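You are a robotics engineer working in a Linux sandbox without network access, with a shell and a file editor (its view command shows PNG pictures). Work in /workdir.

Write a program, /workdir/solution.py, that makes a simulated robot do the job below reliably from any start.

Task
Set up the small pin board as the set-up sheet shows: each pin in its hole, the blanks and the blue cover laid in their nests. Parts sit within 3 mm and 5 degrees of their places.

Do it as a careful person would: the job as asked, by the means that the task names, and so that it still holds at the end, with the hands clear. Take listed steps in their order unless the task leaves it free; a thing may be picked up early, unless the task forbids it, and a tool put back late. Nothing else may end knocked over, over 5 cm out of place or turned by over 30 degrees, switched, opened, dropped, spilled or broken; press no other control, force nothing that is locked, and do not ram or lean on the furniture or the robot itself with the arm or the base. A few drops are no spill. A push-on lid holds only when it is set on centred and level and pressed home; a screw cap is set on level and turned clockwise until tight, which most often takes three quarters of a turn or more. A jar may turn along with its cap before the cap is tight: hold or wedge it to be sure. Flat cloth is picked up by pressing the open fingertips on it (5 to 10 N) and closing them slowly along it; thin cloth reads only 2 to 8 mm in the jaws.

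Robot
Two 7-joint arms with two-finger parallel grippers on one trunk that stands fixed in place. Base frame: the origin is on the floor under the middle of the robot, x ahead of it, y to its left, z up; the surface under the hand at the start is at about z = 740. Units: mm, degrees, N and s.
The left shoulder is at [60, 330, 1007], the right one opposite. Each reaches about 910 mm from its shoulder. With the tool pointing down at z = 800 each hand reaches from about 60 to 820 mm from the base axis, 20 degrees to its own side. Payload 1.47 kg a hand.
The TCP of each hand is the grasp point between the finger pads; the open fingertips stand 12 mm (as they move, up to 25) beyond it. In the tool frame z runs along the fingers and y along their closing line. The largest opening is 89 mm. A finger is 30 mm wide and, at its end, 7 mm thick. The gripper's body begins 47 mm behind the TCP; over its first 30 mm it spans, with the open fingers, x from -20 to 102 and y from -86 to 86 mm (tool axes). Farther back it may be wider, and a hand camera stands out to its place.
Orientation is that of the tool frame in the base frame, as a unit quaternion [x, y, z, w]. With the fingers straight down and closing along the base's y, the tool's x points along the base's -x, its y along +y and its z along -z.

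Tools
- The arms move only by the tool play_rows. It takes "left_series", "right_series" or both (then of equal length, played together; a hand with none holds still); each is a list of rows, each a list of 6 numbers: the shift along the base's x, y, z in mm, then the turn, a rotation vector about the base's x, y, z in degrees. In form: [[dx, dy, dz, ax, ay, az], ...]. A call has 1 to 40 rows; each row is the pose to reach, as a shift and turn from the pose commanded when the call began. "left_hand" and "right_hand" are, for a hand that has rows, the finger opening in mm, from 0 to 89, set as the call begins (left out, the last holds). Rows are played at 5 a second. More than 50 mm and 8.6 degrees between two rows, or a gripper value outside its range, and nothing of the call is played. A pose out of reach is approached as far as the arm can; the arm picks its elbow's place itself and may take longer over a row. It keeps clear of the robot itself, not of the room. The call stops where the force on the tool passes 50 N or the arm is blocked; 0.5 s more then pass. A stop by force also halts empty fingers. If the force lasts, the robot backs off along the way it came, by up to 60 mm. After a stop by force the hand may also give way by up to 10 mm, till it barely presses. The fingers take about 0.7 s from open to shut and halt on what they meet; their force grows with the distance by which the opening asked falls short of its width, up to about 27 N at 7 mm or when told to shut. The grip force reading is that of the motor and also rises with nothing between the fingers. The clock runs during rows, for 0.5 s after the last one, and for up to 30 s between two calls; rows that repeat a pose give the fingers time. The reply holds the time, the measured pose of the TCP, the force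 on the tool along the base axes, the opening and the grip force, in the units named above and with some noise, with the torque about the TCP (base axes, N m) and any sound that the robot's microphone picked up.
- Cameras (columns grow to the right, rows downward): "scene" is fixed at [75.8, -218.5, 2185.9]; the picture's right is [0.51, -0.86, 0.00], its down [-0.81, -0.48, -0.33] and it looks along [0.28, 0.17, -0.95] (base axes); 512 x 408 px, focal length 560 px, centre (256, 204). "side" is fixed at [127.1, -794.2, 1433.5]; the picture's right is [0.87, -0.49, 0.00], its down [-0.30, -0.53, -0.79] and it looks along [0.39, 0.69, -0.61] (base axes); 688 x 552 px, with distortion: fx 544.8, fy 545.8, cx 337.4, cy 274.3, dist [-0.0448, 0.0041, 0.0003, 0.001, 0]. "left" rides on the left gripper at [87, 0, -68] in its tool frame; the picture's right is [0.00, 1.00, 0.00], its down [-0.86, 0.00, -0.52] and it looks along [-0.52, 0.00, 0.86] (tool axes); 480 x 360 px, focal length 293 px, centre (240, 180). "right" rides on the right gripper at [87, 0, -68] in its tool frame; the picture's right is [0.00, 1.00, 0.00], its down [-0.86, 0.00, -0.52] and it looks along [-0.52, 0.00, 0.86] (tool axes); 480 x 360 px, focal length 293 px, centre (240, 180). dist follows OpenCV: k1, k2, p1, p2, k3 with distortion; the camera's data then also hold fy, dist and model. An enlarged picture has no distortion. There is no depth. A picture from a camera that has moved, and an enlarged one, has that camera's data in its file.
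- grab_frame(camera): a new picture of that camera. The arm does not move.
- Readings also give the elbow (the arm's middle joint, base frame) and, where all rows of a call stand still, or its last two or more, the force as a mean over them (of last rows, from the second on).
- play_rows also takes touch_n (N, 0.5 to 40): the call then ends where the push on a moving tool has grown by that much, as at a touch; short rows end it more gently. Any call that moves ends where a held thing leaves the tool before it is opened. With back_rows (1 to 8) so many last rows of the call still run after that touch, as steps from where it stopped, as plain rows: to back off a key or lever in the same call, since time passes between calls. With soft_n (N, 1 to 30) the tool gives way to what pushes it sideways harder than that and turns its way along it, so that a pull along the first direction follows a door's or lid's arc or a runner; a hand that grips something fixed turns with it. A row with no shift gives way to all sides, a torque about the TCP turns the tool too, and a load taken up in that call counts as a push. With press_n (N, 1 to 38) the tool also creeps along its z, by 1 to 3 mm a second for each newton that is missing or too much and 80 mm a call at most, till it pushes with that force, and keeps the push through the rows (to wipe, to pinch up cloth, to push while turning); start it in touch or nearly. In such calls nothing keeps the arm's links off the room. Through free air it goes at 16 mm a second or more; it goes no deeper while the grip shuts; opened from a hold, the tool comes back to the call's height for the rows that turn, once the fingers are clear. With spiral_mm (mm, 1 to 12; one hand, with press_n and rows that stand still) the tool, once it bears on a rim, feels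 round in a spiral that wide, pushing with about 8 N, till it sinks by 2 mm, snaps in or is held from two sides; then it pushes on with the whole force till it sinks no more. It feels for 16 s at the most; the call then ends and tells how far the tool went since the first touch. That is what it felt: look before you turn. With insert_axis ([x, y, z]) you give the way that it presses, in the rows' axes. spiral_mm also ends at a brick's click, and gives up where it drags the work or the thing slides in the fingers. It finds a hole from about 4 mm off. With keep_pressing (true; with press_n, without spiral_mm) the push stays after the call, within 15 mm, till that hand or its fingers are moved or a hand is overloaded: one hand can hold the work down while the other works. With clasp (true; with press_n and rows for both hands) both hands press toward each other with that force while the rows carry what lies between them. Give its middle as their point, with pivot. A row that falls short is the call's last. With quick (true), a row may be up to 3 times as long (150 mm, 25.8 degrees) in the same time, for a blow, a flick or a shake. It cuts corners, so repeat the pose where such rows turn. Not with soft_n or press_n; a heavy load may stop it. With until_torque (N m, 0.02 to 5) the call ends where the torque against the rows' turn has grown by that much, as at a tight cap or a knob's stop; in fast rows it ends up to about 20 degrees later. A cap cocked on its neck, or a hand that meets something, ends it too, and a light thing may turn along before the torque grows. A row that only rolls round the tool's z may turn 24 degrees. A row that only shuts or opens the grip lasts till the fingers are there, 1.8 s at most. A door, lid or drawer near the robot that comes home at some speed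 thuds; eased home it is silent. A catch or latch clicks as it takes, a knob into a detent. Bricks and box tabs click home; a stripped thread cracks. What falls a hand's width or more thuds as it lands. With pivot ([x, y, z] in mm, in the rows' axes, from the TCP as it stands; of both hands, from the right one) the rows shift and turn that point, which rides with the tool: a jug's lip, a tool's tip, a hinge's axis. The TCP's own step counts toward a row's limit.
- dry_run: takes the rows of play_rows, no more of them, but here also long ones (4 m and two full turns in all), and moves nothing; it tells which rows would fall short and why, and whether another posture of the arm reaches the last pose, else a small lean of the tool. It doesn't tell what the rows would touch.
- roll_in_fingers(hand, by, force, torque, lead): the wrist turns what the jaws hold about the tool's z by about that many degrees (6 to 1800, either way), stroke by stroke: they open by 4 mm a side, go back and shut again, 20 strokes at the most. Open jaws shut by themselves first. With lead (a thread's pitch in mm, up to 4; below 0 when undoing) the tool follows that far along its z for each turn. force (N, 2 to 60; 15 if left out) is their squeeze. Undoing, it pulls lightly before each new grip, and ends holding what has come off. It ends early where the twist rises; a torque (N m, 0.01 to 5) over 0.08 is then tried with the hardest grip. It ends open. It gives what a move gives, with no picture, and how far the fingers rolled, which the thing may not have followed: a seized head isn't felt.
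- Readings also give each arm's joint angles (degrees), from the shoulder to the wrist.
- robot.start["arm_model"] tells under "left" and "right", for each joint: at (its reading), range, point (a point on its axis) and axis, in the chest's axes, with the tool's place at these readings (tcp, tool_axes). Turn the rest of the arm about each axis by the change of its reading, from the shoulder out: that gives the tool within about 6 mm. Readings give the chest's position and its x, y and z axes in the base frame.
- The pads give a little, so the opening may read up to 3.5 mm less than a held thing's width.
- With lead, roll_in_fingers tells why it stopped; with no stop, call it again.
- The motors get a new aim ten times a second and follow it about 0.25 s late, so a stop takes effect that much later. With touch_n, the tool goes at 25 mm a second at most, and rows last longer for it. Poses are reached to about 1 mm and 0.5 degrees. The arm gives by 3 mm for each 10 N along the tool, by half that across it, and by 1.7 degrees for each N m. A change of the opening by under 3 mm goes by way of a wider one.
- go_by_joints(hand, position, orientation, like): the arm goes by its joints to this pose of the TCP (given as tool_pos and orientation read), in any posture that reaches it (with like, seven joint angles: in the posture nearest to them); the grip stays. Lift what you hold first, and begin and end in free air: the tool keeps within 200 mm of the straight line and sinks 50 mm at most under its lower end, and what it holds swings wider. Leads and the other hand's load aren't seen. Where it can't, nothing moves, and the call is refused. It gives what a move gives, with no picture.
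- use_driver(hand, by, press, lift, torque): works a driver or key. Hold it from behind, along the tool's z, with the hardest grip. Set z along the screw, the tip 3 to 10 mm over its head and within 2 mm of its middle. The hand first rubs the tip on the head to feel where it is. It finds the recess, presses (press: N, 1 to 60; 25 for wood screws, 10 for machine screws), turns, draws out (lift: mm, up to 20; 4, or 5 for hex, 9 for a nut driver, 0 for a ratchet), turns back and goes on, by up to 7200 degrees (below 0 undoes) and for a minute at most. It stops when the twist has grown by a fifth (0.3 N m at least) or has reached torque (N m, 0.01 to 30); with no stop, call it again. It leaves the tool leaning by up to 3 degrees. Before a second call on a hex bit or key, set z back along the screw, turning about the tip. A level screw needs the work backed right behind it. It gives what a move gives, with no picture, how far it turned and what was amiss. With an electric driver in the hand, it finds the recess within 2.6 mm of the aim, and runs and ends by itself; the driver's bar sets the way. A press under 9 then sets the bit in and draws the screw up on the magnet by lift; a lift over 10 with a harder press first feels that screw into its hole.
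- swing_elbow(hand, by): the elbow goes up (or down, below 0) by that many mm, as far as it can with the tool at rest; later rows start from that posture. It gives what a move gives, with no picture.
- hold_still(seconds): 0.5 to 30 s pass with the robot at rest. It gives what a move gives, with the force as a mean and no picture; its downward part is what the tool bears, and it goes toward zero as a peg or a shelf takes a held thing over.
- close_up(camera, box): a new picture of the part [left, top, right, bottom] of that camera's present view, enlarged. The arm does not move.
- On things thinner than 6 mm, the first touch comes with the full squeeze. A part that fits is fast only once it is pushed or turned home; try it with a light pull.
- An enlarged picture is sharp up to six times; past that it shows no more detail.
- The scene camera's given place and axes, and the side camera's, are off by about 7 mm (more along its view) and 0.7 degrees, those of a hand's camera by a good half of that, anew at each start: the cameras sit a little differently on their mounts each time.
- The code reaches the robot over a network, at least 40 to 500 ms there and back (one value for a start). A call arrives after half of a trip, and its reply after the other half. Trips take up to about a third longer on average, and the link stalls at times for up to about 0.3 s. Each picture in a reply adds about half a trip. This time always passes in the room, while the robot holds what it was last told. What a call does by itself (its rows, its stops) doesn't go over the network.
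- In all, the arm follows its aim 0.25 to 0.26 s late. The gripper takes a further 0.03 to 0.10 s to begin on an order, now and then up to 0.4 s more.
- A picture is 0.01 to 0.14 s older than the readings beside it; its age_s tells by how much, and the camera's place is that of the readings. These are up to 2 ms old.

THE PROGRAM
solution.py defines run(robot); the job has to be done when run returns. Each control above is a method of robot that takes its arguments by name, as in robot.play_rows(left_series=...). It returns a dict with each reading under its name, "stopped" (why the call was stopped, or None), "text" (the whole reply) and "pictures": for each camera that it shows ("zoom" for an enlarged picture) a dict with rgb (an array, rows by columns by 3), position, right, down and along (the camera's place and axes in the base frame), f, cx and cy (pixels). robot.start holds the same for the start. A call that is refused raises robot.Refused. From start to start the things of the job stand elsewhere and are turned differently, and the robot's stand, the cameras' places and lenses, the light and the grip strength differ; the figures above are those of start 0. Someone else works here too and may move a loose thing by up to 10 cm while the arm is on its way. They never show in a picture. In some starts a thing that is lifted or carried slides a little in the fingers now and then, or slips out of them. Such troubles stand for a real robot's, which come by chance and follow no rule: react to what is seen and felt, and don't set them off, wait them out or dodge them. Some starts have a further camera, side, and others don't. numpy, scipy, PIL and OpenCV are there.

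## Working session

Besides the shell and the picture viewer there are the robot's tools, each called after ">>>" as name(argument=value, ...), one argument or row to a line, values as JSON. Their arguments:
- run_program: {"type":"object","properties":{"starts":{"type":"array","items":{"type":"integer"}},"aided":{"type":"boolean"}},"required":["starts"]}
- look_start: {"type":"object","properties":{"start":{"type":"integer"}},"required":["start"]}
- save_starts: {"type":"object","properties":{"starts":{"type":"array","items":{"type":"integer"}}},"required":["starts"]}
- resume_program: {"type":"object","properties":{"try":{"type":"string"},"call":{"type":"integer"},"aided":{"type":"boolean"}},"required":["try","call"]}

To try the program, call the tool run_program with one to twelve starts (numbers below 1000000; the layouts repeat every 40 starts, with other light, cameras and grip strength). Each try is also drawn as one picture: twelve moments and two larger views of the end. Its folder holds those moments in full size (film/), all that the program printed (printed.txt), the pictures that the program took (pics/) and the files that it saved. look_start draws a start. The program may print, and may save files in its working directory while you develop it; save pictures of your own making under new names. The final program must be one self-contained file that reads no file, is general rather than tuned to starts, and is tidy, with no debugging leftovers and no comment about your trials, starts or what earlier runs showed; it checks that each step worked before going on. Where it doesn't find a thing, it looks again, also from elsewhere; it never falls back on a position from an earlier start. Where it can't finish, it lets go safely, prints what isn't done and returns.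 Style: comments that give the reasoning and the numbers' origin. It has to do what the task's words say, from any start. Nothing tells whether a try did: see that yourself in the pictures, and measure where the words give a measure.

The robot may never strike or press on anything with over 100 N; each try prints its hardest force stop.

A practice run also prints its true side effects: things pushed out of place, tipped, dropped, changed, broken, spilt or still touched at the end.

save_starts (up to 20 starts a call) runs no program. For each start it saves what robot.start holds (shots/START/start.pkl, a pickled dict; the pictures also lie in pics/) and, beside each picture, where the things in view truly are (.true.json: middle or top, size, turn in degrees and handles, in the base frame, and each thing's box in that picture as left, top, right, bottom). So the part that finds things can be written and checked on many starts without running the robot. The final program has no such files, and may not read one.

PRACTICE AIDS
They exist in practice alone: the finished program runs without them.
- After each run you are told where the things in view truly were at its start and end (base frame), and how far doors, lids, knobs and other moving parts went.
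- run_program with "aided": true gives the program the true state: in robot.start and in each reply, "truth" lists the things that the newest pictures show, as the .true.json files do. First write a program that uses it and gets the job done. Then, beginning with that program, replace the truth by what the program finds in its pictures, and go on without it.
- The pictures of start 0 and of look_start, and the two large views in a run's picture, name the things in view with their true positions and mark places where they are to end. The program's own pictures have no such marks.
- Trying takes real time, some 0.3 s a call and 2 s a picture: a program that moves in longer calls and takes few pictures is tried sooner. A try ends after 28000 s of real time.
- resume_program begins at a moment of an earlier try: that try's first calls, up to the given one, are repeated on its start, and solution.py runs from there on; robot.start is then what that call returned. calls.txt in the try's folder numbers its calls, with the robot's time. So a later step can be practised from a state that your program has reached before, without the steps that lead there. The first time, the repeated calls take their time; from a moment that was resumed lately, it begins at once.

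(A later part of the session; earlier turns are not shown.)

```bash
cd /workdir && cat src/50_find.py src/60_arm.py
```

```text
# ---------------------------------------------------------------------------
# Finding things: a coarse search in plan view, then a fit of the outline
# ---------------------------------------------------------------------------

# How far a fit may stray from its first guess: mm along x, y, z, then degrees about them.
FREE = (10, 10, 10, 20, 20, 20)
LEVEL = (10, 10, 0, 0, 0, 20)
# Likeness: chance edges seldom give over 0.4, a thing in plain view gives 0.55 to 0.95.
DOUBTFUL, LIKELY, SURE = 0.4, 0.5, 0.64


def seen_edges(view, shape, pose):
    """The outline points that a view shows, with the directions along and across the edge."""
    eye = view.camera.p
    points, along = shape.edges(pose.into(eye))
    points, along = pose.out(points), along @ pose.R.T
    rays = unit(points - eye)
    across = np.cross(along, rays)
    share = np.linalg.norm(across, axis=1)       # a foreshortened piece counts for less
    keep = view.shows(points)
    if shape is PIN and pose.tilt < 8 and abs(pose.p[2] + PIN.tip - SEAT_Z) < 3:
        keep &= points[:, 2] > pose.p[2] + PIN.shoulder - 1      # the spigot is in a hole
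    return points[keep], unit(np.cross(rays, across))[keep], unit(across)[keep], share[keep]


def fit(views, shape, pose, play=FREE, axes=np.eye(3), spans=(4, 3, 2, 1.5, 1)):
    """Move a shape's pose until its outline lies on the edges in the views.

    play is counted along and about the given axes. spans are the distances to look for an edge
    in each round.
    """
    freedom = np.kron(np.eye(2), axes) * np.r_[play[:3], np.radians(play[3:])]
    used = np.zeros(6)
    for span in spans:
        rows, gaps, weights = [], [], []
        for view in views:
            points, along, across, share = seen_edges(view, shape, pose)
            if len(points) < 8:
                continue
            pixel = 1 / view.pixels_per_mm(pose.p)
            steps = np.linspace(-1, 1, 25) * max(span, 1.8 * pixel)
            comb = (points[:, None, None] + steps[:, None, None] * across[:, None, None]
                    + np.array([-0.5, 0.5])[:, None] * along[:, None, None])
            profile = sample(view.colours, view.project(comb)).mean(axis=2)
            slope = np.linalg.norm(np.gradient(profile, steps / pixel, axis=1), axis=2)
            slope *= view.shows(comb[:, :, 0])
            # Take the crest that is strongest, with a preference for near ones.
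            before, here, after = slope[:, :-2], slope[:, 1:-1], slope[:, 2:]
            merit = (np.sqrt(here) * (here >= before) * (here >= after) * (before * after > 0)
                     * np.exp(-(steps[1:-1] / steps[-1]) ** 2))
            best = np.arange(len(points)), merit.argmax(axis=1)
            nudge = (after - before)[best] / np.maximum(2 * (2 * here - before - after)[best], 1e-6)
            gaps.append(steps[1:-1][best[1]] + np.clip(nudge, -1, 1) * (steps[1] - steps[0]))
            strength = merit[best] ** 4 / (merit[best] ** 4 + FAINT_EDGE ** 2)
            weights.append(share * strength / (0.3 + pixel) ** 2)
            rows.append(np.c_[across, np.cross(points - pose.p, across)] @ freedom)
        if not rows:
            break
        rows, gaps, weights = (np.concatenate(each) for each in (rows, gaps, weights))
        step = np.zeros(6)
        for outlier in span * np.array([1.0, 0.5, 0.3, 0.25]):
            trusted = rows.T * weights / (1 + ((gaps - rows @ step) / outlier) ** 2) ** 2
            step = np.linalg.solve(trusted @ rows + np.eye(6), trusted @ gaps - used)
        used += step
        change = freedom @ step
        pose = Pose(pose.p + change[:3], turn(np.degrees(change[3:])) @ pose.R)
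    return pose


def gleam(view, axis):
    """The share of a lying pin, given as points on its axis, whose back is brighter than both flanks."""
    side = unit(np.cross(axis[-1] - axis[0], axis[0] - view.camera.p))
    grey = sample(view.colours, view.project(axis + np.reshape([-7.3, -2.5, 0, 2.5, 7.3], (5, 1, 1)) * side))[..., 0] + 5
    return ramp(grey[1:4].max(axis=0) / grey[[0, 4]].max(axis=0), 0.95, 1.25).mean()


def likeness(views, shape, pose):
    """From 0 to 1: how much of the outline lies on edges, round a plain surface of the right colour."""
    total = weight = 0.0
    for view in views:
        points, along, across, share = seen_edges(view, shape, pose)
        skin = pose.out(shape.skin)
        skin = skin[view.shows(skin)]
        if len(points) < 8 or len(skin) < 3:
            continue
        pixel = max(1 / view.pixels_per_mm(pose.p), 0.4)

        def contrast(direction, at):
            one, other = (sample(view.colours, view.project(at + s * pixel * direction)) for s in (1, -1))
            return np.sum((one - other) ** 2, axis=1) / 4

        on, beside = contrast(across, points), contrast(along, points)
        # Shading runs along a pin too: the edge must also stand out from one of its sides.
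        beside += np.minimum(*(contrast(across, points + s * pixel * across) for s in (2.5, -2.5)))
        sharp = on / (on + 2 * beside + (FAINT_EDGE / 2) ** 2)
        # Any stripe has the two long sides, so the ends have to show as well.
        lengthwise = (along @ pose.R @ shape.long_axis) ** 2
        edge = np.sqrt(np.prod([np.average(sharp, weights=share * part + 1e-3)
                                for part in (lengthwise, 1 - lengthwise)]))
        # Steel mirrors the green mat in places, so colour counts by its root only.
        colour = np.sqrt(sample(view.materials, view.project(skin))[:, shape.material].mean())
        plain = np.mean(1 / (1 + contrast(pose.R @ shape.long_axis, skin) / (2 * FAINT_EDGE) ** 2))
        lying_pin = shape is PIN and pose.tilt > 70
        total += share.sum() * edge * colour * plain * (gleam(view, skin) if lying_pin else 1)
        weight += share.sum()
    return total / weight if weight else 0.0


class PlanView:
    """The views laid over each other on one level. Only what is at that height lines up."""

    CELL = 1.5      # mm; about a pixel of the pictures taken from high up
    low, high = np.array([130.0, -760.0]), np.array([930.0, 700.0])     # the table, as far as the arms reach

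    def __init__(self, views, z):
        self.z, size = z, tuple(((self.high - self.low) / self.CELL).astype(int))
        to_base = np.array([[self.CELL, 0, self.low[0]], [0, self.CELL, self.low[1]], [0, 0, z]])
        layers, count = np.zeros((*size[::-1], 2 + len(MATERIALS)), np.float32), np.zeros(size[::-1], np.float32)
        xs, ys = (self.low[i] + self.CELL * np.arange(size[i]) for i in (0, 1))
        for view in views:
            camera = view.camera
            lens = np.array([[view.f, 0, view.centre[0]], [0, view.f, view.centre[1]], [0, 0, 1]])
            mapping = lens @ camera.R.T @ (to_base - np.outer(camera.p, UP))

            def lay(image):
                return cv2.warpPerspective(image, mapping, size, flags=cv2.INTER_LINEAR | cv2.WARP_INVERSE_MAP)

            steep = np.hypot(xs - camera.p[0], ys[:, None] - camera.p[1]) < 1.2 * (camera.p[2] - z)
            shown = (cv2.erode(lay(view.clear), np.ones((5, 5))) > 0.99) & steep
            if not shown.any():
                continue
            sharpness = self.CELL * view.f / (camera.p[2] - z)
            colours = lay(cv2.GaussianBlur(view.colours, None, 0.4 * sharpness))
            dx, dy = (cv2.Sobel(colours, -1, *order, scale=1 / 8)[shown] for order in ((1, 0), (0, 1)))
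            xx, yy, xy = (dx * dx).sum(axis=1), (dy * dy).sum(axis=1), (dx * dy).sum(axis=1)
            # With its angle doubled, an edge reads the same whichever side is the brighter.
            edges = np.c_[xx - yy, 2 * xy] / (xx + yy + FAINT_EDGE ** 2)[:, None]
            layers[shown] += np.c_[edges, lay(view.materials)[shown]]
            count += shown
        self.layers = cv2.split(layers / np.maximum(count[..., None], 1.3))       # one view alone proves little

    def spread(self, layer, points, values):
        """For each cell, the mean of a layer times values over the points laid round that cell."""
        cells = (points[:, :2] / self.CELL).round().astype(int)
        half = np.abs(cells).max(axis=0)
        kernel = np.zeros(2 * half[::-1] + 1, np.float32)
        np.add.at(kernel, tuple((cells + half).T[::-1]), values / len(points))
        return cv2.filter2D(self.layers[layer], -1, kernel, borderType=cv2.BORDER_CONSTANT)

    def match(self, outline, skin, material, yaws, bare=None):
        """The places where a flat pattern fits, best first, as (score, pose).

        skin are points that show the material, bare points that must not.
        """
        best, best_yaw = np.zeros_like(self.layers[0]), np.zeros_like(self.layers[0])
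        for yaw in yaws:
            axes = turn(UP * yaw).T
            points, (x, y, _) = outline[0] @ axes, (outline[1] @ axes).T
            score = self.spread(0, points, y * y - x * x) + self.spread(1, points, -2 * x * y)
            score *= self.spread(2 + material, skin @ axes, 1.0) ** 2
            if bare is not None:
                score *= 1 - self.spread(2 + material, bare @ axes, 1.0)
            best_yaw[score > best] = yaw
            best = np.maximum(best, score)
        peaks = np.argwhere((best == maximum_filter(best, 9)) & (best > 0.1))
        for cell in sorted(map(tuple, peaks), key=lambda cell: -best[cell]):
            yield float(best[cell]), Pose.flat(*self.low + self.CELL * np.array(cell[::-1]), self.z, best_yaw[cell])


def pin_pose(middle, axis):
    """A pin's roll does not show; its frame is taken with y level, the way the fingers close on it."""
    tilt = np.degrees(np.arccos(np.clip(axis[2], -1, 1)))
    return Pose(middle, turn(UP * bearing(axis)) @ turn([0, tilt, 0]) if tilt > 8 else np.eye(3))


def rest(shape, pose):
    """The nearby pose in which the shape rests squarely on a level surface, or None.

    The heights of these surfaces are known better than a camera can tell them.
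    """
    surfaces = np.array([TABLE_Z, BOARD_Z])
    if shape is not PIN:
        heights, square, slant = surfaces + shape.height, Pose.flat(*pose.p, pose.yaw), 6
    elif pose.tilt < 45:
        heights, square, slant = np.r_[surfaces, SEAT_Z] - PIN.tip, pin_pose(pose.p, UP), 8
    else:
        heights, square = surfaces + PIN_RADIUS, pin_pose(pose.p, heading(bearing(pose.axis)))
        slant = 6 if pose.p[2] < BOARD_Z else 2.5       # higher up, it may rest on its spigot
    step = min(heights - pose.p[2], key=abs)
    if abs(step) < 2.8 and abs(square.tilt - pose.tilt) < slant:
        return square.shifted(UP * step)
    return None


def best_of(views, shape, poses):
    return max((Thing(shape, pose, likeness(views, shape, pose)) for pose in poses), key=lambda thing: thing.merit)


def showing(views, shape, pose):
    return [view for view in views if view.shows(pose.out(shape.skin)).any()]


def settle(views, shape, guess):
    """Fit a shape that rests at a known height. Edges side by side can trap a fit, so it has several starts."""
    starts = [guess, *(guess.shifted(4.5 * turn(UP * angle) @ guess.R[:, 1]) for angle in range(0, 360, 90)),
              *(Pose(guess.p, turn(UP * angle) @ guess.R) for angle in (6, -6))]
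    views = showing(views, shape, guess)
    return best_of(views, shape, [fit(views, shape, start, LEVEL, spans=(3, 2, 1.5, 1)) for start in starts])


def locate(views, shape, *guesses):
    """Fit a shape in views from several places, starting from each guess; returns the best fit."""
    def fitted(guess):
        pose = fit(views, shape, guess)
        resting = rest(shape, pose)
        if resting:
            return fit(views, shape, resting, LEVEL, spans=(2, 1))
        return pin_pose(pose.p, pose.axis) if shape is PIN else pose

    views = showing(views, shape, guesses[0])
    return best_of(views, shape, map(fitted, guesses))


def relocate(views, thing):
    """A tilted thing is blurred in plan view, so its first fit may be a false one: hop out of it."""
    for _ in range(4):
        p, R = thing.pose.p, thing.pose.R
        ways = np.r_[R.T, -R.T]
        hop = locate(views, thing.shape, *[Pose(p + 9 * way, R) for way in ways],
                     *[Pose(p, turn(14 * way) @ R) for way in ways[[0, 1, 3, 4]]])
        if hop.merit < thing.merit + 0.02:
            break
        thing = hop
    return thing


def patterns(shape):
    """The ways a shape can lie, likeliest first, as (height, lines, skin, yaws, poses in the pattern)."""
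    def tilted(z, *rotvecs):
        return [Pose(UP * z, turn(sign * np.array(rotvec))) for rotvec in rotvecs for sign in (1, -1)]

    if shape is PIN:
        # Standing, a pin shows a ring where its dome begins.
        ring = PIN_LENGTH - 5
        head = trace(circle(PIN.width), 1.5), lattice(8, 8, 3), [0], [Pose.flat(0, 0, PIN.top - ring)]
        # Lying, its flanks mirror the ground and hardly show, but the gleam on its back does, 5 mm
        # over its axis. Lines across, beyond its ends, count against stripes that run on.
        flank = np.array([(0.94 * z, 0.6 * r, 0) for r, z in PIN.spigot + PIN.body[1:]])
        lines = [flank, flank * [1, -1, 1], [(-39, -8, 0), (-39, 8, 0)], [(39, -8, 0), (39, 8, 0)]]
        back = joined(trace(line, 1.5) for line in lines), lattice(40, 8, 3), range(0, 360, 10)
        return [(TABLE_Z + ring, *head), (SEAT_Z + ring, *head), (BOARD_Z + ring, *head),
                (TABLE_Z + PIN_RADIUS + 5, *back, tilted(-5, (0, 90, 0))),
                (BOARD_Z + PIN_RADIUS + 5, *back, tilted(-5, (0, 90, 0), (0, 55, 0))),
                (BOARD_Z + 3, *back, tilted(-5, (0, 65, 0), (0, 115, 0)))]
    flat = shape.outline, shape.skin, range(0, shape.symmetry, 4)
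    surfaces = (TABLE_Z, BOARD_Z) if shape.height > 10 else (BOARD_Z, TABLE_Z)
    return ([(z + shape.height, *flat, [Pose.flat(0, 0, 0)]) for z in surfaces]
            + [(z + shape.height + 11, *flat, tilted(0, (20, 0, 0), (0, 12, 0))) for z in surfaces])


def plausible(thing, others):
    """Whether a thing can be where it seems to be, among the others."""
    skin, hull = thing.pose.out(thing.shape.skin), thing.hull
    parts = [other for other in others if other.shape in PARTS]
    sheets = [other for other in others if other.shape is SHEET]
    if clearance(skin + 10 * UP, sheets) < 10:
        return False        # a drawing on a sheet
    if thing.shape is not PIN:
        # Parts may lie across each other, but one that coincides with another is that one seen twice.
        return clearance(skin, others) > -2 and all(np.mean(part.distance(skin) < 6) < 0.8 for part in parts)
    # A pin is not seen through a part, and it is borne on both sides of its middle.
    hidden = any(clearance(thing.pose.p + UP * np.c_[0:40], [part]) < 0 for part in parts)
    borne = np.min([hull[:, 2] - TABLE_Z] + [other.distance(hull) for other in others if other not in sheets], axis=0) < 3.5
    levers = (hull[borne] - thing.pose.p) @ heading(bearing(thing.pose.axis))
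    return not hidden and clearance(skin, others) > 5 and borne.any() and levers.min() < 9 and levers.max() > -9


def search(views, shape, count, known, errors=()):
    """Find up to count things of a shape, besides the known things.

    errors are earlier sightings that came to nothing; the same again is believed less each time.
    """
    found, sightings = [], []

    def accept(least_merit):
        for thing in sorted(sightings, key=lambda thing: -thing.merit):
            if thing.merit > least_merit and len(found) < count and plausible(thing, known + found):
                found.append(thing)

    for z, outline, skin, yaws, poses in patterns(shape):
        if len(found) == count:
            break
        places = ((score, place) for score, place in PlanView(views, z).match(outline, skin, shape.material, yaws)
                  if clearance(place.p[None], known + found) > (6.5 if shape is PIN else 1))
        for score, place in islice(places, count - len(found) + 6):
            guesses = [place @ pose for pose in poses]
            fits = [locate(views, shape, *guesses)]
            if len(poses) > 2 and DOUBTFUL < fits[0].merit:
                fits = [relocate(views, fits[0])]
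            if len(poses) > 1 and DOUBTFUL < score:
                fits += [settle(views, shape, guess) for guess in guesses if rest(shape, guess)]
            for thing in fits:
                doubt = sum(error.shape is shape and error.distance(thing.pose.p) < 3 for error in errors)
                sightings.append(Thing(shape, thing.pose, np.sqrt(thing.merit * score) * 0.9 ** doubt))
        accept(SURE)
    accept(DOUBTFUL if shape is PIN else LIKELY)
    return found


def find_sheets(views, board):
    """The set-up sheet and the step card, from the straight edges on which they stand behind the board."""
    half = SHEET.length / 2
    foot, strip = trace([(-half, 0, 0), (half, 0, 0)], 3), lattice(SHEET.length, 14, 6)
    face = Pose(np.zeros(3), turn([SHEET_SLOPE, 0, 0])) @ Pose.flat(0, SHEET.width / 2, 0)
    feet = []
    for score, pose in PlanView(views, TABLE_Z).match(foot, strip + [0, 10, 0], SHEET.material,
                                                      np.arange(-125, -54, 1.0), bare=strip - [0, 12, 0]):
        if score > 0.2 and pose.p[0] > board.p[0] and all(np.linalg.norm(pose.p - other.p) > 1.8 * half for other in feet):
            feet.append(pose)
    return [Thing(SHEET, pose @ face) for pose in feet]


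# ---------------------------------------------------------------------------
# Arms
# ---------------------------------------------------------------------------

@lru_cache
def hand_points(opening):
    """Points all over the hand, in the tool frame. Where they are sparse, the boxes are 5 mm oversize."""
    def surface(box, step):
        low, high = np.array(box, float)
        points = np.array(list(product(*(np.linspace(a, b, int((b - a) / step) + 2) for a, b in zip(low, high)))))
        return points[((points == low) | (points == high)).any(axis=1)]

    rest_of_hand = [[(-25, -53, -60), (25, 53, -42)],           # palm
                    [(-43, -53, -165), (43, 53, -72)],          # body
                    [(-67, -30, -160), (-43, 30, -100)],        # cable box
                    [(43, -25, -110), (107, 25, -52)],          # camera
                    [(-52, -52, -300), (52, 52, -165)]]         # flange and wrist
    return np.concatenate([surface(box, 4.5 if box[1, 2] > 0 else 8) for box in finger_boxes(opening)]
                          + [surface(box, 14) for box in rest_of_hand])


class Arm:
    """One arm: its readings, its camera and its moves, all in absolute poses."""

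    ROW_MM, ROW_DEGREES, MAX_ROWS = 40.0, 7.5, 38       # under play_rows' 50 mm, 8.6 degrees, 40
    ELBOW_UP = [0, -15, 0, 117, 0, 78, 0]               # joint angles far from all limits

    def __init__(self, robot, name, readings):
        self.robot, self.name, self.readings = robot, name, readings
        self.side = 1 if name == "left" else -1
        self.shoulder = np.add(readings["chest position"], readings["arm_model"][name]["point"][0])
        picture = readings["pictures"][name]
        axes = np.column_stack([picture["right"], picture["down"], picture["along"]])
        self.given_mount = self.pose.inverse() @ Pose(picture["position"], turn(turn_of(axes)))
        self.mount, self.cast = self.given_mount, np.ones(3)
        self.load = None        # what it holds, as a thing in the tool's frame

    def reading(self, key):
        return self.readings[f"{self.name}_{key}"]

    @property
    def pose(self):
        return Pose(np.array(self.reading("tool_pos"), float),
                    Rotation.from_quat(self.reading("orientation")).as_matrix())

    @property
    def opening(self):
        return self.reading("opening")

    def holds(self, shape):
        return shape.width - 4.5 < self.opening < shape.width + 2.5      # the pads give up to 3.5

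    def look(self, points=None):
        """A picture; with points, one enlarged to take just them in."""
        if points is None:
            return View(self.robot.grab_frame(camera=self.name)["pictures"][self.name], self)
        whole = View(self.robot.start["pictures"][self.name], self)
        size = np.array(whole.rgb.shape[1::-1])
        pixels = np.clip(whole.project(points), 0, size)
        half = size / 2 * np.clip(((np.ptp(pixels, axis=0) + 60) / size).max(), 1 / 3, 1)
        middle = np.clip((pixels.min(axis=0) + pixels.max(axis=0)) / 2, half, size - half)
        box = np.r_[middle - half, middle + half].round().astype(int).tolist()
        return View(self.robot.close_up(camera=self.name, box=box)["pictures"]["zoom"], self)

    def wrist_angles(self, pose):
        """A pose's lean (a rotation vector), and its yaw counted the way the last joint can go.

        That joint is in mid-range with the camera facing away from the shoulder, and ends 175
        degrees to either side. Returns (lean, outward direction, yaw from there).
        """
        lean = swing(-UP, pose.axis)
        outward = bearing(pose.p - 247 * pose.axis - self.shoulder)
        return lean, outward, wrap(bearing(turn(-lean) @ pose.R[:, 0]) - outward)

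    def strain(self, pose):
        """0 for a pose in easy reach, rising to about 3 at the arm's limits, infinite beyond.

        From the arm's model: the wrist joint is 247 mm behind the TCP and 76 mm off the tool's
        axis, and upper arm and forearm are 649 mm long together.
        """
        behind = pose.p - 247 * pose.axis
        normal = np.cross(UP, behind - self.shoulder)
        wrist = behind + 76 * unit(np.cross(normal, pose.axis))
        reach = np.linalg.norm(wrist - self.shoulder)
        twist = abs(self.wrist_angles(pose)[2])
        if not (np.linalg.norm(normal) > 170 and reach < 644 and twist < 165 and wrist[2] > SAFE_Z + 45):
            return np.inf
        return 3 * (ramp(reach, 570, 644) ** 2 + ramp(reach, 240, 100) ** 2 + ramp(twist, 60, 165) ** 2)

    def path(self, goals, pace=1.0):
        """Poses one row apart, on straight lines from here through the goals."""
        poses = []
        for a, b in zip([self.pose, *goals], goals):
            (lean_a, *yaw_a), (lean_b, *yaw_b) = self.wrist_angles(a), self.wrist_angles(b)

            def between(t):
                return Pose(a.p + t * (b.p - a.p), turn(lean_a + t * (lean_b - lean_a))
                            @ pointing_down((1 - t) * sum(yaw_a) + t * sum(yaw_b)))

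            rate = max(np.linalg.norm(turn_of(between(t + 0.1).R @ between(t).R.T)) / 0.1
                       for t in (0.0, 0.45, 0.9))
            rows = max(np.linalg.norm(b.p - a.p) / self.ROW_MM, rate / self.ROW_DEGREES) / pace
            poses += [between(t) for t in np.linspace(0, 1, int(rows) + 2)[1:]]
        return poses

    def series(self, poses):
        # Rows count from the measured pose, so each call also takes out the last one's error.
        now = self.pose
        return {f"{self.name}_series":
                [np.r_[pose.p - now.p, turn_of(pose.R @ now.R.T)].tolist() for pose in poses]}

    def can_follow(self, goals):
        pace = 2.0
        while len(poses := self.path(goals, pace)) > self.MAX_ROWS:
            pace *= 1.3
        return "fall short" not in self.robot.dry_run(**self.series(poses))["text"]

    def play(self, poses, opening=None, **options):
        """One play_rows call; returns why it was stopped, or None."""
        if opening is not None:
            options[f"{self.name}_hand"] = float(opening)
        reply = self.robot.play_rows(**self.series(poses), **options)
        self.readings.update(reply)
        if self.load and not self.holds(self.load.shape):
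            lost, self.load = self.load, None
            raise Failed(f"the {lost.shape.name} slipped out of the fingers")
        return reply["stopped"]

    def move(self, *goals, pace=1.0, opening=None):
        """Go through free air; a stop on the way is a failure."""
        poses = self.path(goals, pace) + [goals[-1]]
        for first in range(0, len(poses), self.MAX_ROWS):
            # A further call begins where the last should have ended, so no step gets too long.
            stopped = self.play(poses[max(first - 1, 0):first + self.MAX_ROWS], None if first else opening)
            if stopped:
                raise Failed(stopped)
        if np.linalg.norm(self.pose.p - goals[-1].p) > 20:
            raise Failed(f"the {self.name} arm fell short")

    def align(self, goal, within=0.5):
        """Short moves are the precise ones (about 0.3 mm), so close in on a pose in several."""
        for _ in range(8):
            miss = self.pose.p - goal.p
            if max(np.linalg.norm(miss * [1, 1, 0.4]), np.linalg.norm(turn_of(self.pose.R @ goal.R.T))) < within:
                break
            if np.linalg.norm(self.reading("wrist_force")) > 8:
                raise Failed(f"the {self.name} hand touches something")
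            # Part of a small miss is scatter that the next move draws anew; to undo it all would overshoot.
            self.move(goal.shifted(0.3 * np.clip(miss, -1, 1)), pace=0.5)

    def lower(self, goal):
        """Go down among the things: gently, and in stretches short enough to keep the line."""
        for left in np.arange(0, self.pose.p[2] - goal.p[2] - 3, 22)[::-1]:
            stopped = self.play(self.path([goal.shifted(UP * left)], pace=0.2), touch_n=6)
            if stopped and self.pose.p[2] > goal.p[2] + 3:
                raise Failed(f"on the way down, {stopped}")

    def press(self, force, depth, **options):
        """Creep straight down till the tool bears on something, which is due within depth."""
        # It creeps about 2 mm a second for each newton, and there are 5 rows a second.
        rows = min(int((depth + 2) / (0.4 * force)) + 3, self.MAX_ROWS)
        return self.play([self.pose] * rows, press_n=force, insert_axis=[0, 0, -1], **options)

    def set_fingers(self, opening):
        self.load = None
        self.play([self.pose] * 3, opening)

    def grip(self, thing, pose_in_hand):
        self.set_fingers(0)
        if not self.holds(thing.shape):
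            raise Failed(f"the fingers missed the {thing.shape.name}", thing)
        self.load = Thing(thing.shape, pose_in_hand)

    @property
    def parked(self):
        """A pose high up on the arm's own side."""
        return Pose(self.shoulder + 400 * heading(40 * self.side) + 50 * UP, pointing_down(40 * self.side))

    def straighten(self):
        """Undo any drift of the elbow. The tool may swing wide meanwhile, so this is done when parked."""
        with suppress(self.robot.Refused):      # the posture it has will serve, too
            self.readings.update(self.robot.go_by_joints(
                hand=self.name, position=self.parked.p.tolist(), like=[40 * self.side] + self.ELBOW_UP[1:],
                orientation=Rotation.from_matrix(self.parked.R).as_quat().tolist()))
```

```bash
cd /workdir && cat src/70_plan.py
```

```text
# ---------------------------------------------------------------------------
# Planning: how to take a thing so that it can also be set down
# ---------------------------------------------------------------------------

@dataclass(eq=False)
class Place:
    """Where a thing is to go."""
    name: str
    shape: object
    pose: Pose
    entry: float = BOARD_Z                   # below this height it is between pins or in a hole
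    leeway: np.ndarray = (0.0, 0.0, 0.0)     # it comes down this far off the pins


def pin_place(board, hole):
    return Place(f"pin in {hole}", PIN, Pose.flat(*board.out(HOLES[hole])[:2], SEAT_Z - PIN.tip))


PIN_HOLES = "A6 B7 D7  G6 H7 J7  A2 B3 D3  G2 J2".split()


def places_on(board):
    """All that the set-up sheet asks for, in the order of the step card."""
    pin_tops = SEAT_Z + PIN_LENGTH

    def nest(shape, end_pin, side_pin, layer=0):
        # The part lies with its left end against one pin and its far side against two.
        middle = (HOLES[end_pin][0] + PIN_RADIUS + shape.length / 2,
                  HOLES[side_pin][1] - PIN_RADIUS - shape.width / 2, shape.height * (layer + 1))
        return Place(f"{'second ' * layer}{shape.name}", shape, board @ Pose.flat(*middle),
                     pin_tops, board.R @ [2.2, -3.5, 0.0])

    over_pins = board @ Pose.flat(*(HOLES["G2"] + HOLES["J2"]) / 2 + UP * PIERCED.height)
    return [*(pin_place(board, hole) for hole in PIN_HOLES),
            nest(STRIP, "A6", "B7"), nest(STRIP, "A6", "B7", layer=1),
            nest(NOTCHED, "G6", "H7"), nest(NOTCHED, "G6", "H7", layer=1),
            Place(PIERCED.name, PIERCED, over_pins, pin_tops),
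            nest(COVER, "A2", "B3")]


def lies_flush(thing, others):
    """Whether this is a blank with no room under its edges."""
    edges = thing.pose.out([[0, y * thing.shape.width / 2, -6] for y in (1.2, -1.2)])
    return thing.shape not in (PIN, COVER) and clearance(edges, others) < 0


def pinch(point, axes, depth, width):
    """The tool pose whose pads close on point, with their lowest corner depth below it."""
    sine, cosine = -axes[2, 0], -axes[2, 2]
    # A tilted pad dips in with one corner; point is to be in the middle of what it covers.
    x = np.sign(sine) * max(PAD_HALF_WIDTH - max(depth, 2) / 2 / max(abs(sine), 1e-6), 0)
    z = tip_reach(width) - (depth - (PAD_HALF_WIDTH - abs(x)) * abs(sine)) / cosine
    return Pose(point - axes @ [x, 0, z], axes)


def grasps(thing, others):
    """The tool poses that take a thing, as (cost, key, pose). Grasps with one key hold it alike."""
    shape, pose = thing.shape, thing.pose
    if shape is not PIN:
        # On a rib a blank can be gripped 7 mm deep; on a flat surface the fingertips come down on that.
        depth, leans = (0.0, [0]) if lies_flush(thing, others) else (7.0, [0, 15, -15, 30, -30])
        for spin, lean, x in product((0, 180), leans, (0, 25, -25, 42, -42)):
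            middle = pose.out([x, 0, -shape.height / 2])
            yield (abs(lean) / 12 + abs(x) / 10, (spin, lean, x),
                   pinch(middle, pose.R @ pointing_down(spin, lean), depth, shape.width))
        return
    for spin, lean in product(range(0, 360, 15 if pose.tilt < 8 else 180), range(-105, 106, 15)):
        axes = pose.R @ pointing_down(spin, lean)
        if axes[2, 2] > -0.48:          # over 61 degrees from straight down
            continue
        if pose.tilt < 70 and abs(lean) <= 45:      # by the head, with the pads over its top 25 mm
            yield (lean / 22) ** 2, (lean,), Pose(pose.out(UP * (PIN.top - 15)) - 15 * axes[:, 2], axes)
        if pose.tilt > 45:                          # across the body, 1.5 mm clear of what it lies on
            for z in (15, 21, 5, -7):
                yield abs(z - 15) / 15, (lean, z), pinch(pose.out(UP * z), axes, PIN_RADIUS - 1.5, PIN.width)


def crowding(points, things):
    """0 with 12 mm to spare, up to 4 for each thing that is nearer, infinite under 1 mm."""
    middle = points.mean(axis=0)
    radius = np.linalg.norm(points - middle, axis=1).max() + 12
    gaps = np.array([thing.distance(points).min() for thing in things if thing.distance(middle) < radius])
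    if (gaps < 1).any() or points[:, 2].min() < TABLE_Z + 1:
        return np.inf
    return 4 * np.sum(ramp(gaps, 12, 0) ** 2)


def openings(shape):
    """Finger openings to go down with, as (cost, opening): less room needs a better aim."""
    return [(cost, shape.width + 2 * room) for cost, room in ((0, 9), (0.6, 5.5), (2, 3))]


def has_room(thing, others):
    """Whether the hand can take a thing without coming very near another."""
    hand = hand_points(thing.shape.width + 11)
    return any(crowding(pick.out(hand), others) < 4 for _, _, pick in grasps(thing, others))


def letting_go(shape):
    return shape.width + 10


def touch_down(tool, place):
    """The tool's pose when letting go. Fingers that reach below a blank stop 1.5 mm short of what
    it is to lie on: resting on another blank, they would drag that along as they open."""
    pad = tool.out(corners(finger_boxes(place.shape.width)[0]))
    floor = max(place.pose.out(place.shape.hull)[:, 2].min(), BOARD_Z)
    return tool.shifted(UP * max(floor + 1.5 - pad[:, 2].min(), 0))


# Costs add up strain, crowding and slant. Standing up a pin that lies in the open costs about 6.
EASY = 10.0


@dataclass(eq=False)
class Transfer:
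    cost: float
    arm: Arm
    opening: float
    pick: Pose
    put: Pose
    place: Place
    goal: Pose      # the place's pose, or one that looks the same


def transfers(thing, places, arms, others, limit=np.inf):
    """The ways to bring a thing to one of the places at a cost under the limit, best first."""
    shape = thing.shape
    spins = [Pose.flat(0, 0, 0, spin) for spin in range(0, 360, 15 if shape is PIN else shape.symmetry)]
    # At its place, the hand does come down on the board, and beside the first blank of a stack.
    beside = [other for other in others if shape is PIN or other.shape is not BOARD]

    def best(options, further_cost, most):
        """The cheapest of (cost, ...) options; the slow further cost is worked out only where it matters."""
        choice = (most,)
        for cost, *option in sorted(options, key=lambda option: option[0]):
            if cost >= choice[0]:
                break
            choice = min(choice, (cost + further_cost(*option), *option), key=lambda option: option[0])
        return choice

    def turning(a, b):
        return np.linalg.norm(turn_of(a.R @ b.R.T)) / 400

    def room_to_pick(pick, opening):
        return crowding(pick.out(hand_points(opening)), others)

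    def room_to_put(put, place, goal):
        if abs(put.R[2, 1]) > 0.2 or put.axis[2] > -0.48:
            return np.inf
        return crowding(put.out(hand_points(letting_go(shape))), beside)

    alike = {}
    for cost, key, pick in grasps(thing, others):
        alike.setdefault(key, []).append((cost, pick))
    ways = []
    for arm, picks in product(arms, alike.values()):
        pick_cost, *taking = best([(cost + arm.strain(pick) + turning(arm.pose, pick) + narrow, pick, opening)
                                   for cost, pick in picks for narrow, opening in openings(shape)],
                                  room_to_pick, limit)
        if not taking:
            continue
        pick, opening = taking
        puts = []
        for place, spin in product(places, spins):
            goal = place.pose @ spin
            put = touch_down(goal @ thing.pose.inverse() @ pick, place)
            puts.append((arm.strain(put) + turning(pick, put) + 3 * (1 + put.axis[2]), put, place, goal))
        put_cost, *putting = best(puts, room_to_put, limit - pick_cost)
        if putting:
            ways.append(Transfer(pick_cost + put_cost, arm, opening, pick, *putting))
    return sorted(ways, key=lambda way: way.cost)


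def roomy_holes(board, arms, others):
    """The board's spare holes, those first that both arms reach and that have room round them."""
    loose = [other for other in others if other.shape not in (BOARD, BLOCK)]

    def awkwardness(hole):
        spot = board.out(HOLES[hole] + UP * 5)
        strains = [arm.strain(Pose(spot + UP * 45, pointing_down(bearing(spot - arm.shoulder)))) for arm in arms]
        return np.minimum(strains, 6).sum() + 20 * ramp(min(other.distance(spot) for other in loose), 80, 0) ** 2

    return sorted((hole for hole in HOLES if hole not in PIN_HOLES), key=awkwardness)


def detours(pin, board, arms, others):
    """Groups of places from which a pin can go on to its hole, if one grasp cannot get it there.

    A spare hole passes it to the other arm. A lying pin that the hand cannot take at a slant,
    as it must to stand it up, is first laid on the open board.
    """
    holes = roomy_holes(board, arms, others)
    spares = [pin_place(board, hole) for hole in holes[:6:2]]
    yield spares
    if pin.pose.tilt > 8:
        for hole, yaw in product(holes[:6:2], (90, 270, 180, 0)):
            laid = Thing(PIN, pin_pose(board.out(HOLES[hole] * 0.84 + UP * PIN_RADIUS), heading(yaw)))
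            if transfers(laid, spares[:1], arms, others, EASY - 2):
                yield [Place("pin laid on the board", PIN, laid.pose)]


def shoves(thing, arms, others):
    """Strokes of the shut fingers on top of a thing that lies too near another to be gripped.

    Each is (arm, tool pose at the first touch, stroke, how far the thing should go), best first.
    """
    shape, pose = thing.shape, thing.pose
    along = bearing(pose.R @ shape.long_axis)
    top = np.r_[pose.p[:2], thing.hull[:, 2].max()]
    _, _, grasp = min(grasps(thing, others), key=lambda grasp: grasp[0] + 100 * grasp[2].axis[2])
    hand, hull = grasp.out(hand_points(shape.width + 7)), thing.hull
    ways = []
    for angle, distance in product((90, 270, 0, 180), (6, 10, 15, 22, 32, 45, 65, 90)):
        way = heading(along + angle)
        if any(clearance(hull + way * part, others) < -2 for part in np.linspace(4, distance, 6)):
            continue
        room = crowding(hand + way * distance, others) + distance / 8
        # A pin rolls half as far as the fingers go, and only as long as it stays under their tips.
        rolls = shape is PIN and angle % 180
        for arm, spin, lead in product(arms, (0, 180), (12, 6, 0, -3, -6, -9) if rolls else (0,)):
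            touch = Pose(top - way * lead + UP * tip_reach(0), pointing_down(along + angle + spin))
            shift = way * (min(distance, lead + 13) if rolls else distance)
            cost = room + arm.strain(touch) - lead / 3
            if cost < np.inf and crowding(touch.out(hand_points(0)), others) < np.inf:
                ways.append((cost, arm, touch, shift * (2 if rolls else 1), shift))
    return [way[1:] for way in sorted(ways, key=lambda way: way[0])]
```

```bash
cd /workdir && cat src/80_job.py
```

```text
# ---------------------------------------------------------------------------
# Doing the job
# ---------------------------------------------------------------------------

class Job:
    # Where each hand looks from, on its own side: x, y and the lean that points its camera down.
    # Nearly every spot of the table then shows in two pictures or more.
    STATIONS = [(550, y, 33) for y in (520, 370, 220, 70)] + [(360, y, 12) for y in (70, 220, 370, 520)]
    # Strips come before notched blanks, whose outline they nearly contain.
    STOCK = {PIERCED: 1, STRIP: 2, NOTCHED: 2, COVER: 1, PIN: 11}
    # The task allows 3 mm and 5 degrees; the rest is left for the error of measuring.
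    OFF_MM, OFF_DEGREES = 2.2, 3.0
    MOST_STEPS, MOST_SETBACKS = 70, 16      # the job takes 17 steps and a few detours

    def __init__(self, robot):
        self.robot, readings = robot, dict(robot.start)
        self.arms = [Arm(robot, name, readings) for name in ("right", "left")]
        self.at_work = list(self.arms)      # the arms that are not parked
        self.board, self.places = None, []
        self.fixtures, self.things, self.errors = [], [], []

    def besides(self, thing):
        return self.fixtures + [other for other in self.things if other is not thing]

    # Getting about ---------------------------------------------------------

    def work_with(self, arm):
        """One arm works at a time, while the other is parked."""
        for other in self.at_work[::-1]:
            if other is not arm:
                self.travel(other, other.parked)
                other.straighten()
        self.at_work = [arm] if arm else []

    def aloft(self, pose, load=None):
        """The pose, raised till the hand and its load pass over everything."""
        points = hand_points(60)[::4]
        points = pose.out(np.r_[points, load.hull] if load else points)
        rise = max(SAFE_Z - points[:, 2].min(), 0)
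        while clearance(points + UP * rise, self.besides(None)) < 15:
            rise += 10
        return pose.shifted(UP * rise)

    def travel(self, arm, *goals, opening=None):
        """Go straight up, then over the goals.

        Loads go at about 70 mm/s: a pin that slips out at that speed has too little energy to topple.
        """
        aloft = partial(self.aloft, load=arm.load)
        if aloft(arm.pose).p[2] > arm.pose.p[2] + 5:
            arm.move(aloft(arm.pose), pace=0.4)
        waypoints = map(aloft, arm.path(list(map(aloft, goals)), pace=1.7))
        arm.move(*waypoints, pace=0.38 if arm.load else 1.0, opening=opening)

    def lane(self, arm, goal):
        """Waypoints along rows 4 and 5, which have no pins for a part to fall on, as far as they are in easy reach."""
        first, last = self.board.into([arm.pose.p, goal.p])
        ends = np.clip([first[0], last[0]], -BOARD.length / 2 - 40, BOARD.length / 2 + 40)
        poses = [Pose(self.board.out([x, PITCH / 2, last[2]]), goal.R) for x in np.linspace(*ends, int(np.ptp(ends) / 60))]
        return [pose for pose in poses if arm.strain(pose) < arm.strain(goal) + 1]

    def reaches(self, arm, *stops):
        """Ask the robot whether the arm can go down to each (pose, load) in turn."""
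        self.work_with(arm)
        goals = [self.aloft(arm.pose)]
        for pose, load in stops:
            goals += [self.aloft(pose, load), pose, self.aloft(pose, stops[-1][1])]
        return arm.can_follow(goals)

    # Looking ---------------------------------------------------------------

    def tour(self, arm, variant):
        """Pictures of an arm's half of the table; each variant looks from other places."""
        self.work_with(arm)
        dx, dy, z, yaw = [(0, 0, 1025, 0), (-20, 50, 1050, 20), (20, -50, 1040, -20)][variant % 3]
        views = []
        for x, y, lean in self.STATIONS:
            station = Pose(np.array([x + dx, y * arm.side + dy, z]), pointing_down(yaw, lean))
            self.travel(arm, station, opening=0)        # shut, the fingers hide least
            views.append(arm.look())
        return views

    def get_to_know_the_bench(self, variant):
        """Find the board, calibrate both cameras on it, and find everything else."""
        self.work_with(None)
        views, board = [], None
        for arm in self.arms:
            views += self.tour(arm, variant)
            for x, y in ((480, -80), (420, -170), (540, 0)):
                if not board:
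                    self.travel(arm, Pose(np.array([x, y, 1070.0]), pointing_down(0, 24)))
                    views.append(arm.look())
                    board = find_board(views[-1])
            if not board:
                raise Failed("the board is not to be seen")
            for yaw in np.array([45, -45, -135]) * arm.side:
                self.travel(arm, Pose(board.p + [-20, 70 * arm.side, 140], pointing_down(yaw, 5)))
                views.append(arm.look())
        board = calibrate(views, board)
        for arm in self.arms:
            arm.cast = colour_cast([view for view in views if view.arm is arm], board)
        self.board, self.places = board, places_on(board)
        self.fixtures = [Thing(BOARD, board), *find_sheets(views, board)]
        self.fixtures += search(views, BLOCK, 1, self.fixtures)
        self.take_stock(views)
        self.fixtures += [Thing(RIB, thing.pose.shifted(-UP * thing.shape.height)) for thing in self.things
                          if thing.shape in (STRIP, NOTCHED, PIERCED) and clearance(thing.hull, self.fixtures[:1]) > 1]

    def survey(self, variant):
        arms = sorted(self.arms, key=lambda arm: arm not in self.at_work)
        self.take_stock([view for arm in arms for view in self.tour(arm, variant)])

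    def take_stock(self, views):
        """Keep the things that are still where they were, and search for the others."""
        def still_there(thing):
            covered = clearance(thing.pose.p[None] + UP, self.besides(thing)) < 0
            if covered or sum(view.shows(thing.hull).mean() for view in views) < 1.5:
                return True         # too little is seen of its place to say otherwise
            seen = Thing(thing.shape, fit(views, thing.shape, thing.pose, LEVEL))
            return (np.linalg.norm(seen.hull - thing.hull, axis=1).max() < 3
                    and likeness(views, seen.shape, seen.pose) > (DOUBTFUL if thing.shape is PIN else LIKELY))

        self.things = list(filter(still_there, self.things))
        for shape, count in self.STOCK.items():
            missing = count - sum(thing.shape is shape for thing in self.things)
            self.things += search(views, shape, missing, self.besides(None), self.errors)

    def inspect(self, arm, thing):
        """Look at a thing from above it and bring its pose up to date."""
        shape, pose = thing.shape, thing.pose
        views = [arm.look(thing.hull)]
        if rest(shape, pose):
            seen = settle(views, shape, pose)       # at a known height, one picture tells where it is
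        else:
            sideways = arm.pose.R[:, 1] * np.sign(arm.pose.R[:, 1] @ (self.board.p - arm.pose.p))
            self.travel(arm, arm.pose.shifted(70 * sideways))
            seen = locate(views + [arm.look(thing.hull)], shape, pose)
        if seen.merit < (DOUBTFUL if shape is PIN else LIKELY):
            raise Failed(f"the {shape.name} is not where it was", thing)
        thing.pose, thing.merit = seen.pose, seen.merit

    @staticmethod
    def measure_load(arm):
        """See how the load sits: it may have slid or turned between the pads, but not across them."""
        load = arm.load
        view = arm.look(arm.pose.out(load.hull))
        poses = [fit([view], load.shape, (view.tool @ load.pose).shifted(view.camera.R[:, 1] * slide),
                     (3, 0.6, 3, 0.6, 3, 0.6), view.tool.R) for slide in (0, 3.5, -3.5, 7, -7)]
        seen = best_of([view], load.shape, poses)
        if seen.merit < DOUBTFUL:
            raise Failed(f"the {load.shape.name} does not sit right in the fingers")
        load.pose, load.merit = view.tool.inverse() @ seen.pose, seen.merit

    # Handling --------------------------------------------------------------

    def pick_up(self, thing, way):
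        """Look again and grip, unless the thing, seen from close by, needs another grasp."""
        arm, in_hand = way.arm, way.pick.inverse() @ thing.pose
        self.travel(arm, way.pick.shifted(UP * 60), opening=80)
        self.inspect(arm, thing)
        pick = thing.pose @ in_hand.inverse()
        if clearance(pick.out(hand_points(way.opening)), self.besides(thing)) < 0:
            return
        hover = 2 * lies_flush(thing, self.besides(thing))      # the last of the way is then felt
        self.travel(arm, pick, opening=way.opening)
        arm.align(self.aloft(pick), within=1.5)
        arm.lower(pick.shifted(UP * hover))
        arm.align(pick.shifted(UP * hover), within=0.9)
        if hover:
            arm.press(2, hover + 4)
        arm.grip(thing, in_hand)

    def set_down(self, way):
        """Carry the load over its place, measure it, and let it down till it is borne."""
        arm, place, load = way.arm, way.place, way.arm.load
        depth = place.entry - way.goal.out(load.shape.hull)[:, 2].min()

        def home():
            return touch_down(way.goal @ load.pose.inverse(), place)

        def above_entry(gap):
            return (way.goal @ load.pose.inverse()).shifted(UP * (depth + gap) + place.leeway)

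        def is_home():
            # A pin on a hole's rim is 14 mm too high, a part on the pins more.
            return arm.pose.p[2] < home().p[2] + 5

        self.travel(arm, *([] if load.shape is PIN else self.lane(arm, above_entry(22))), above_entry(22))
        arm.lower(above_entry(22))
        self.measure_load(arm)
        if clearance(home().out(hand_points(load.shape.width)), self.besides(None)) < -0.5:
            raise Failed(f"the {load.shape.name} has slid too far to be set down")
        if np.any(place.leeway):
            # Come down clear of the pins, then go up to them, short of a hair.
            arm.align(above_entry(5), within=1.0)
            arm.lower(home().shifted(UP * 5 + place.leeway))
            self.measure_load(arm)
            arm.align(home().shifted(UP * 3 + 0.12 * place.leeway))
            if load.shape is COVER:
                arm.press(3, 3)
            else:
                arm.align(home().shifted(0.12 * place.leeway))
        else:
            arm.align(above_entry(5))
            arm.press(8 if load.shape is PIN and depth > 5 else 4, depth + 5)
            if not is_home():
                arm.press(10, 6, spiral_mm=4)
        if not is_home():
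            raise Failed(f"the {place.name} did not go home")

    def transfer(self, thing, way):
        arm = way.arm
        self.pick_up(thing, way)
        if not arm.load:
            return
        taken_at = arm.pose
        self.things.remove(thing)
        try:
            self.set_down(way)
        except Failed:
            if arm.load:        # put it back rather than drop it
                self.travel(arm, taken_at)
                arm.lower(taken_at.shifted(UP * 12))
                arm.align(taken_at.shifted(UP * 12), within=0.9)
                arm.press(2, 12)
            # What slipped right over its place may well have landed in it.
            if arm.load or np.linalg.norm((arm.pose.p - way.put.p)[:2]) > 8:
                raise
        arm.set_fingers(letting_go(thing.shape))
        thing.pose, thing.moves = way.place.pose, thing.moves + 1
        self.things.append(thing)
        self.travel(arm, arm.pose.shifted(UP * 60))
        arm.set_fingers(80)
        self.inspect(arm, thing)

    def shove(self, thing, arm, touch, stroke, shift):
        self.travel(arm, touch.shifted(UP * 60), opening=80)
        before = thing.pose
        self.inspect(arm, thing)
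        touch = thing.pose @ before.inverse() @ touch
        self.travel(arm, touch, opening=0)
        arm.lower(touch.shifted(UP * 8))
        arm.align(touch.shifted(UP * 8))
        arm.press(5, 8)
        arm.play(arm.path([arm.pose.shifted(stroke)], pace=0.08), press_n=5)
        thing.pose = thing.pose.shifted(shift)
        self.travel(arm, arm.pose.shifted(UP * 60))
        arm.set_fingers(80)
        self.inspect(arm, thing)

    def let_go(self):
        """Open the fingers where they are, and lift them clear."""
        for arm in self.at_work:
            arm.set_fingers(min(arm.opening + 10, 89))
            arm.move(self.aloft(arm.pose), pace=0.3)

    # The course of the job -------------------------------------------------

    def sort_out(self):
        """The places that are still empty, and the things that are not in a place."""
        def sits_in(thing, place):
            off = place.pose.inverse() @ thing.pose
            turned = 0 if thing.shape is PIN else abs(wrap(off.yaw, thing.shape.symmetry))
            return (thing.shape is place.shape and np.linalg.norm(off.p[:2]) < self.OFF_MM
                    and abs(off.p[2]) < 2.5 and max(turned, off.tilt) < self.OFF_DEGREES)

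        empty, loose = [], list(self.things)
        for place in self.places:
            thing = next((thing for thing in loose if sits_in(thing, place)), None)
            if thing:
                loose.remove(thing)
            else:
                empty.append(place)
        return empty, loose

    def options(self, place, loose):
        """What can be done toward filling a place, best first, as (arm, stops on its way, action)."""
        def priority(thing):
            distance = np.linalg.norm(thing.pose.p - place.pose.p)
            if thing.shape is not PIN or distance < 45:
                return distance - 10000
            # Most pins lie on the left, so those that the right arm reaches are kept for the right
            # half of the board. Standing pins go first, to make room round fallen ones.
            right_half = np.sign(self.board.into(place.pose.p)[0])
            return right_half * np.linalg.norm(thing.pose.p - self.arms[0].shoulder) + 1000 * (thing.pose.tilt > 8)

        def moving(thing, places, limit=np.inf):
            loose_others = [other for other in loose if other is not thing]
            places = [each for each in places if clearance(each.pose.out(each.shape.hull), loose_others) > 1]
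            for way in transfers(thing, places, self.arms, self.besides(thing), limit)[:6]:
                load = Thing(thing.shape, way.pick.inverse() @ thing.pose)
                yield way.arm, [(way.pick, None), (way.put, load)], partial(self.transfer, thing, way)

        def by_detour(pin, limit=np.inf):
            if pin.moves < (2 if limit == EASY else 5):     # more would be going round in circles
                for places in detours(pin, self.board, self.arms, self.besides(pin)):
                    yield from moving(pin, places, limit)

        candidates = sorted((thing for thing in loose if thing.shape is place.shape), key=priority)
        pins = [thing for thing in candidates if thing.shape is PIN]
        # A fallen pin needs much room. It goes as soon as it has that, as pins set later may hem it in.
        for pin in pins:
            if pin.pose.tilt > 8 and has_room(pin, self.besides(pin)):
                yield from moving(pin, [place], EASY)
                yield from by_detour(pin, EASY)
        for thing in candidates:
            yield from moving(thing, [place])
        for pin in pins:
            yield from by_detour(pin)
        for thing in candidates:
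            if thing.shape is not PIN or thing.pose.tilt > 70:
                for arm, touch, *stroke in shoves(thing, self.arms, self.besides(thing))[:4]:
                    yield arm, [(touch, None)], partial(self.shove, thing, arm, touch, *stroke)

    def advance(self, place, loose):
        for arm, stops, action in self.options(place, loose):
            if self.reaches(arm, *stops):
                return action()
        raise Failed(f"no way found to place the {place.name}", *(thing for thing in loose if thing.shape is place.shape))

    def check_the_board(self):
        """Look the whole board over, as later steps may have disturbed earlier ones."""
        arm, views = self.at_work[0], []
        for x, y in ((-70, 100), (10, 100), (10, -50), (-70, -50)):
            self.travel(arm, Pose(self.board.p + [x, y * arm.side, 200], pointing_down(0, 24)), opening=0)
            views.append(arm.look())
        self.take_stock(views)

    def run(self):
        setbacks, unsure = 0, True
        for _ in range(self.MOST_STEPS):
            try:
                if unsure:
                    self.let_go()
                    (self.survey if self.board else self.get_to_know_the_bench)(setbacks)
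                    unsure = False
                empty, loose = self.sort_out()
                if empty:
                    self.advance(empty[0], loose)
                    continue
                self.check_the_board()
                if not self.sort_out()[0]:
                    break
            except (Failed, self.robot.Refused) as setback:
                print(f"Looking again: {setback}")
                setbacks, unsure = setbacks + 1, True
                self.errors += getattr(setback, "mistaken", ())
                self.things = [thing for thing in self.things if thing not in self.errors]
                if setbacks > self.MOST_SETBACKS:
                    break
        try:
            self.let_go()
            self.work_with(None)
        except (Failed, self.robot.Refused) as setback:
            print(f"Could not park the arms: {setback}")
        undone = [place.name for place in self.sort_out()[0]] if self.board else ["everything; no board found"]
        print("Not done: " + ", ".join(undone) if undone else "The board is set up.")


def run(robot):
    Job(robot).run()
```

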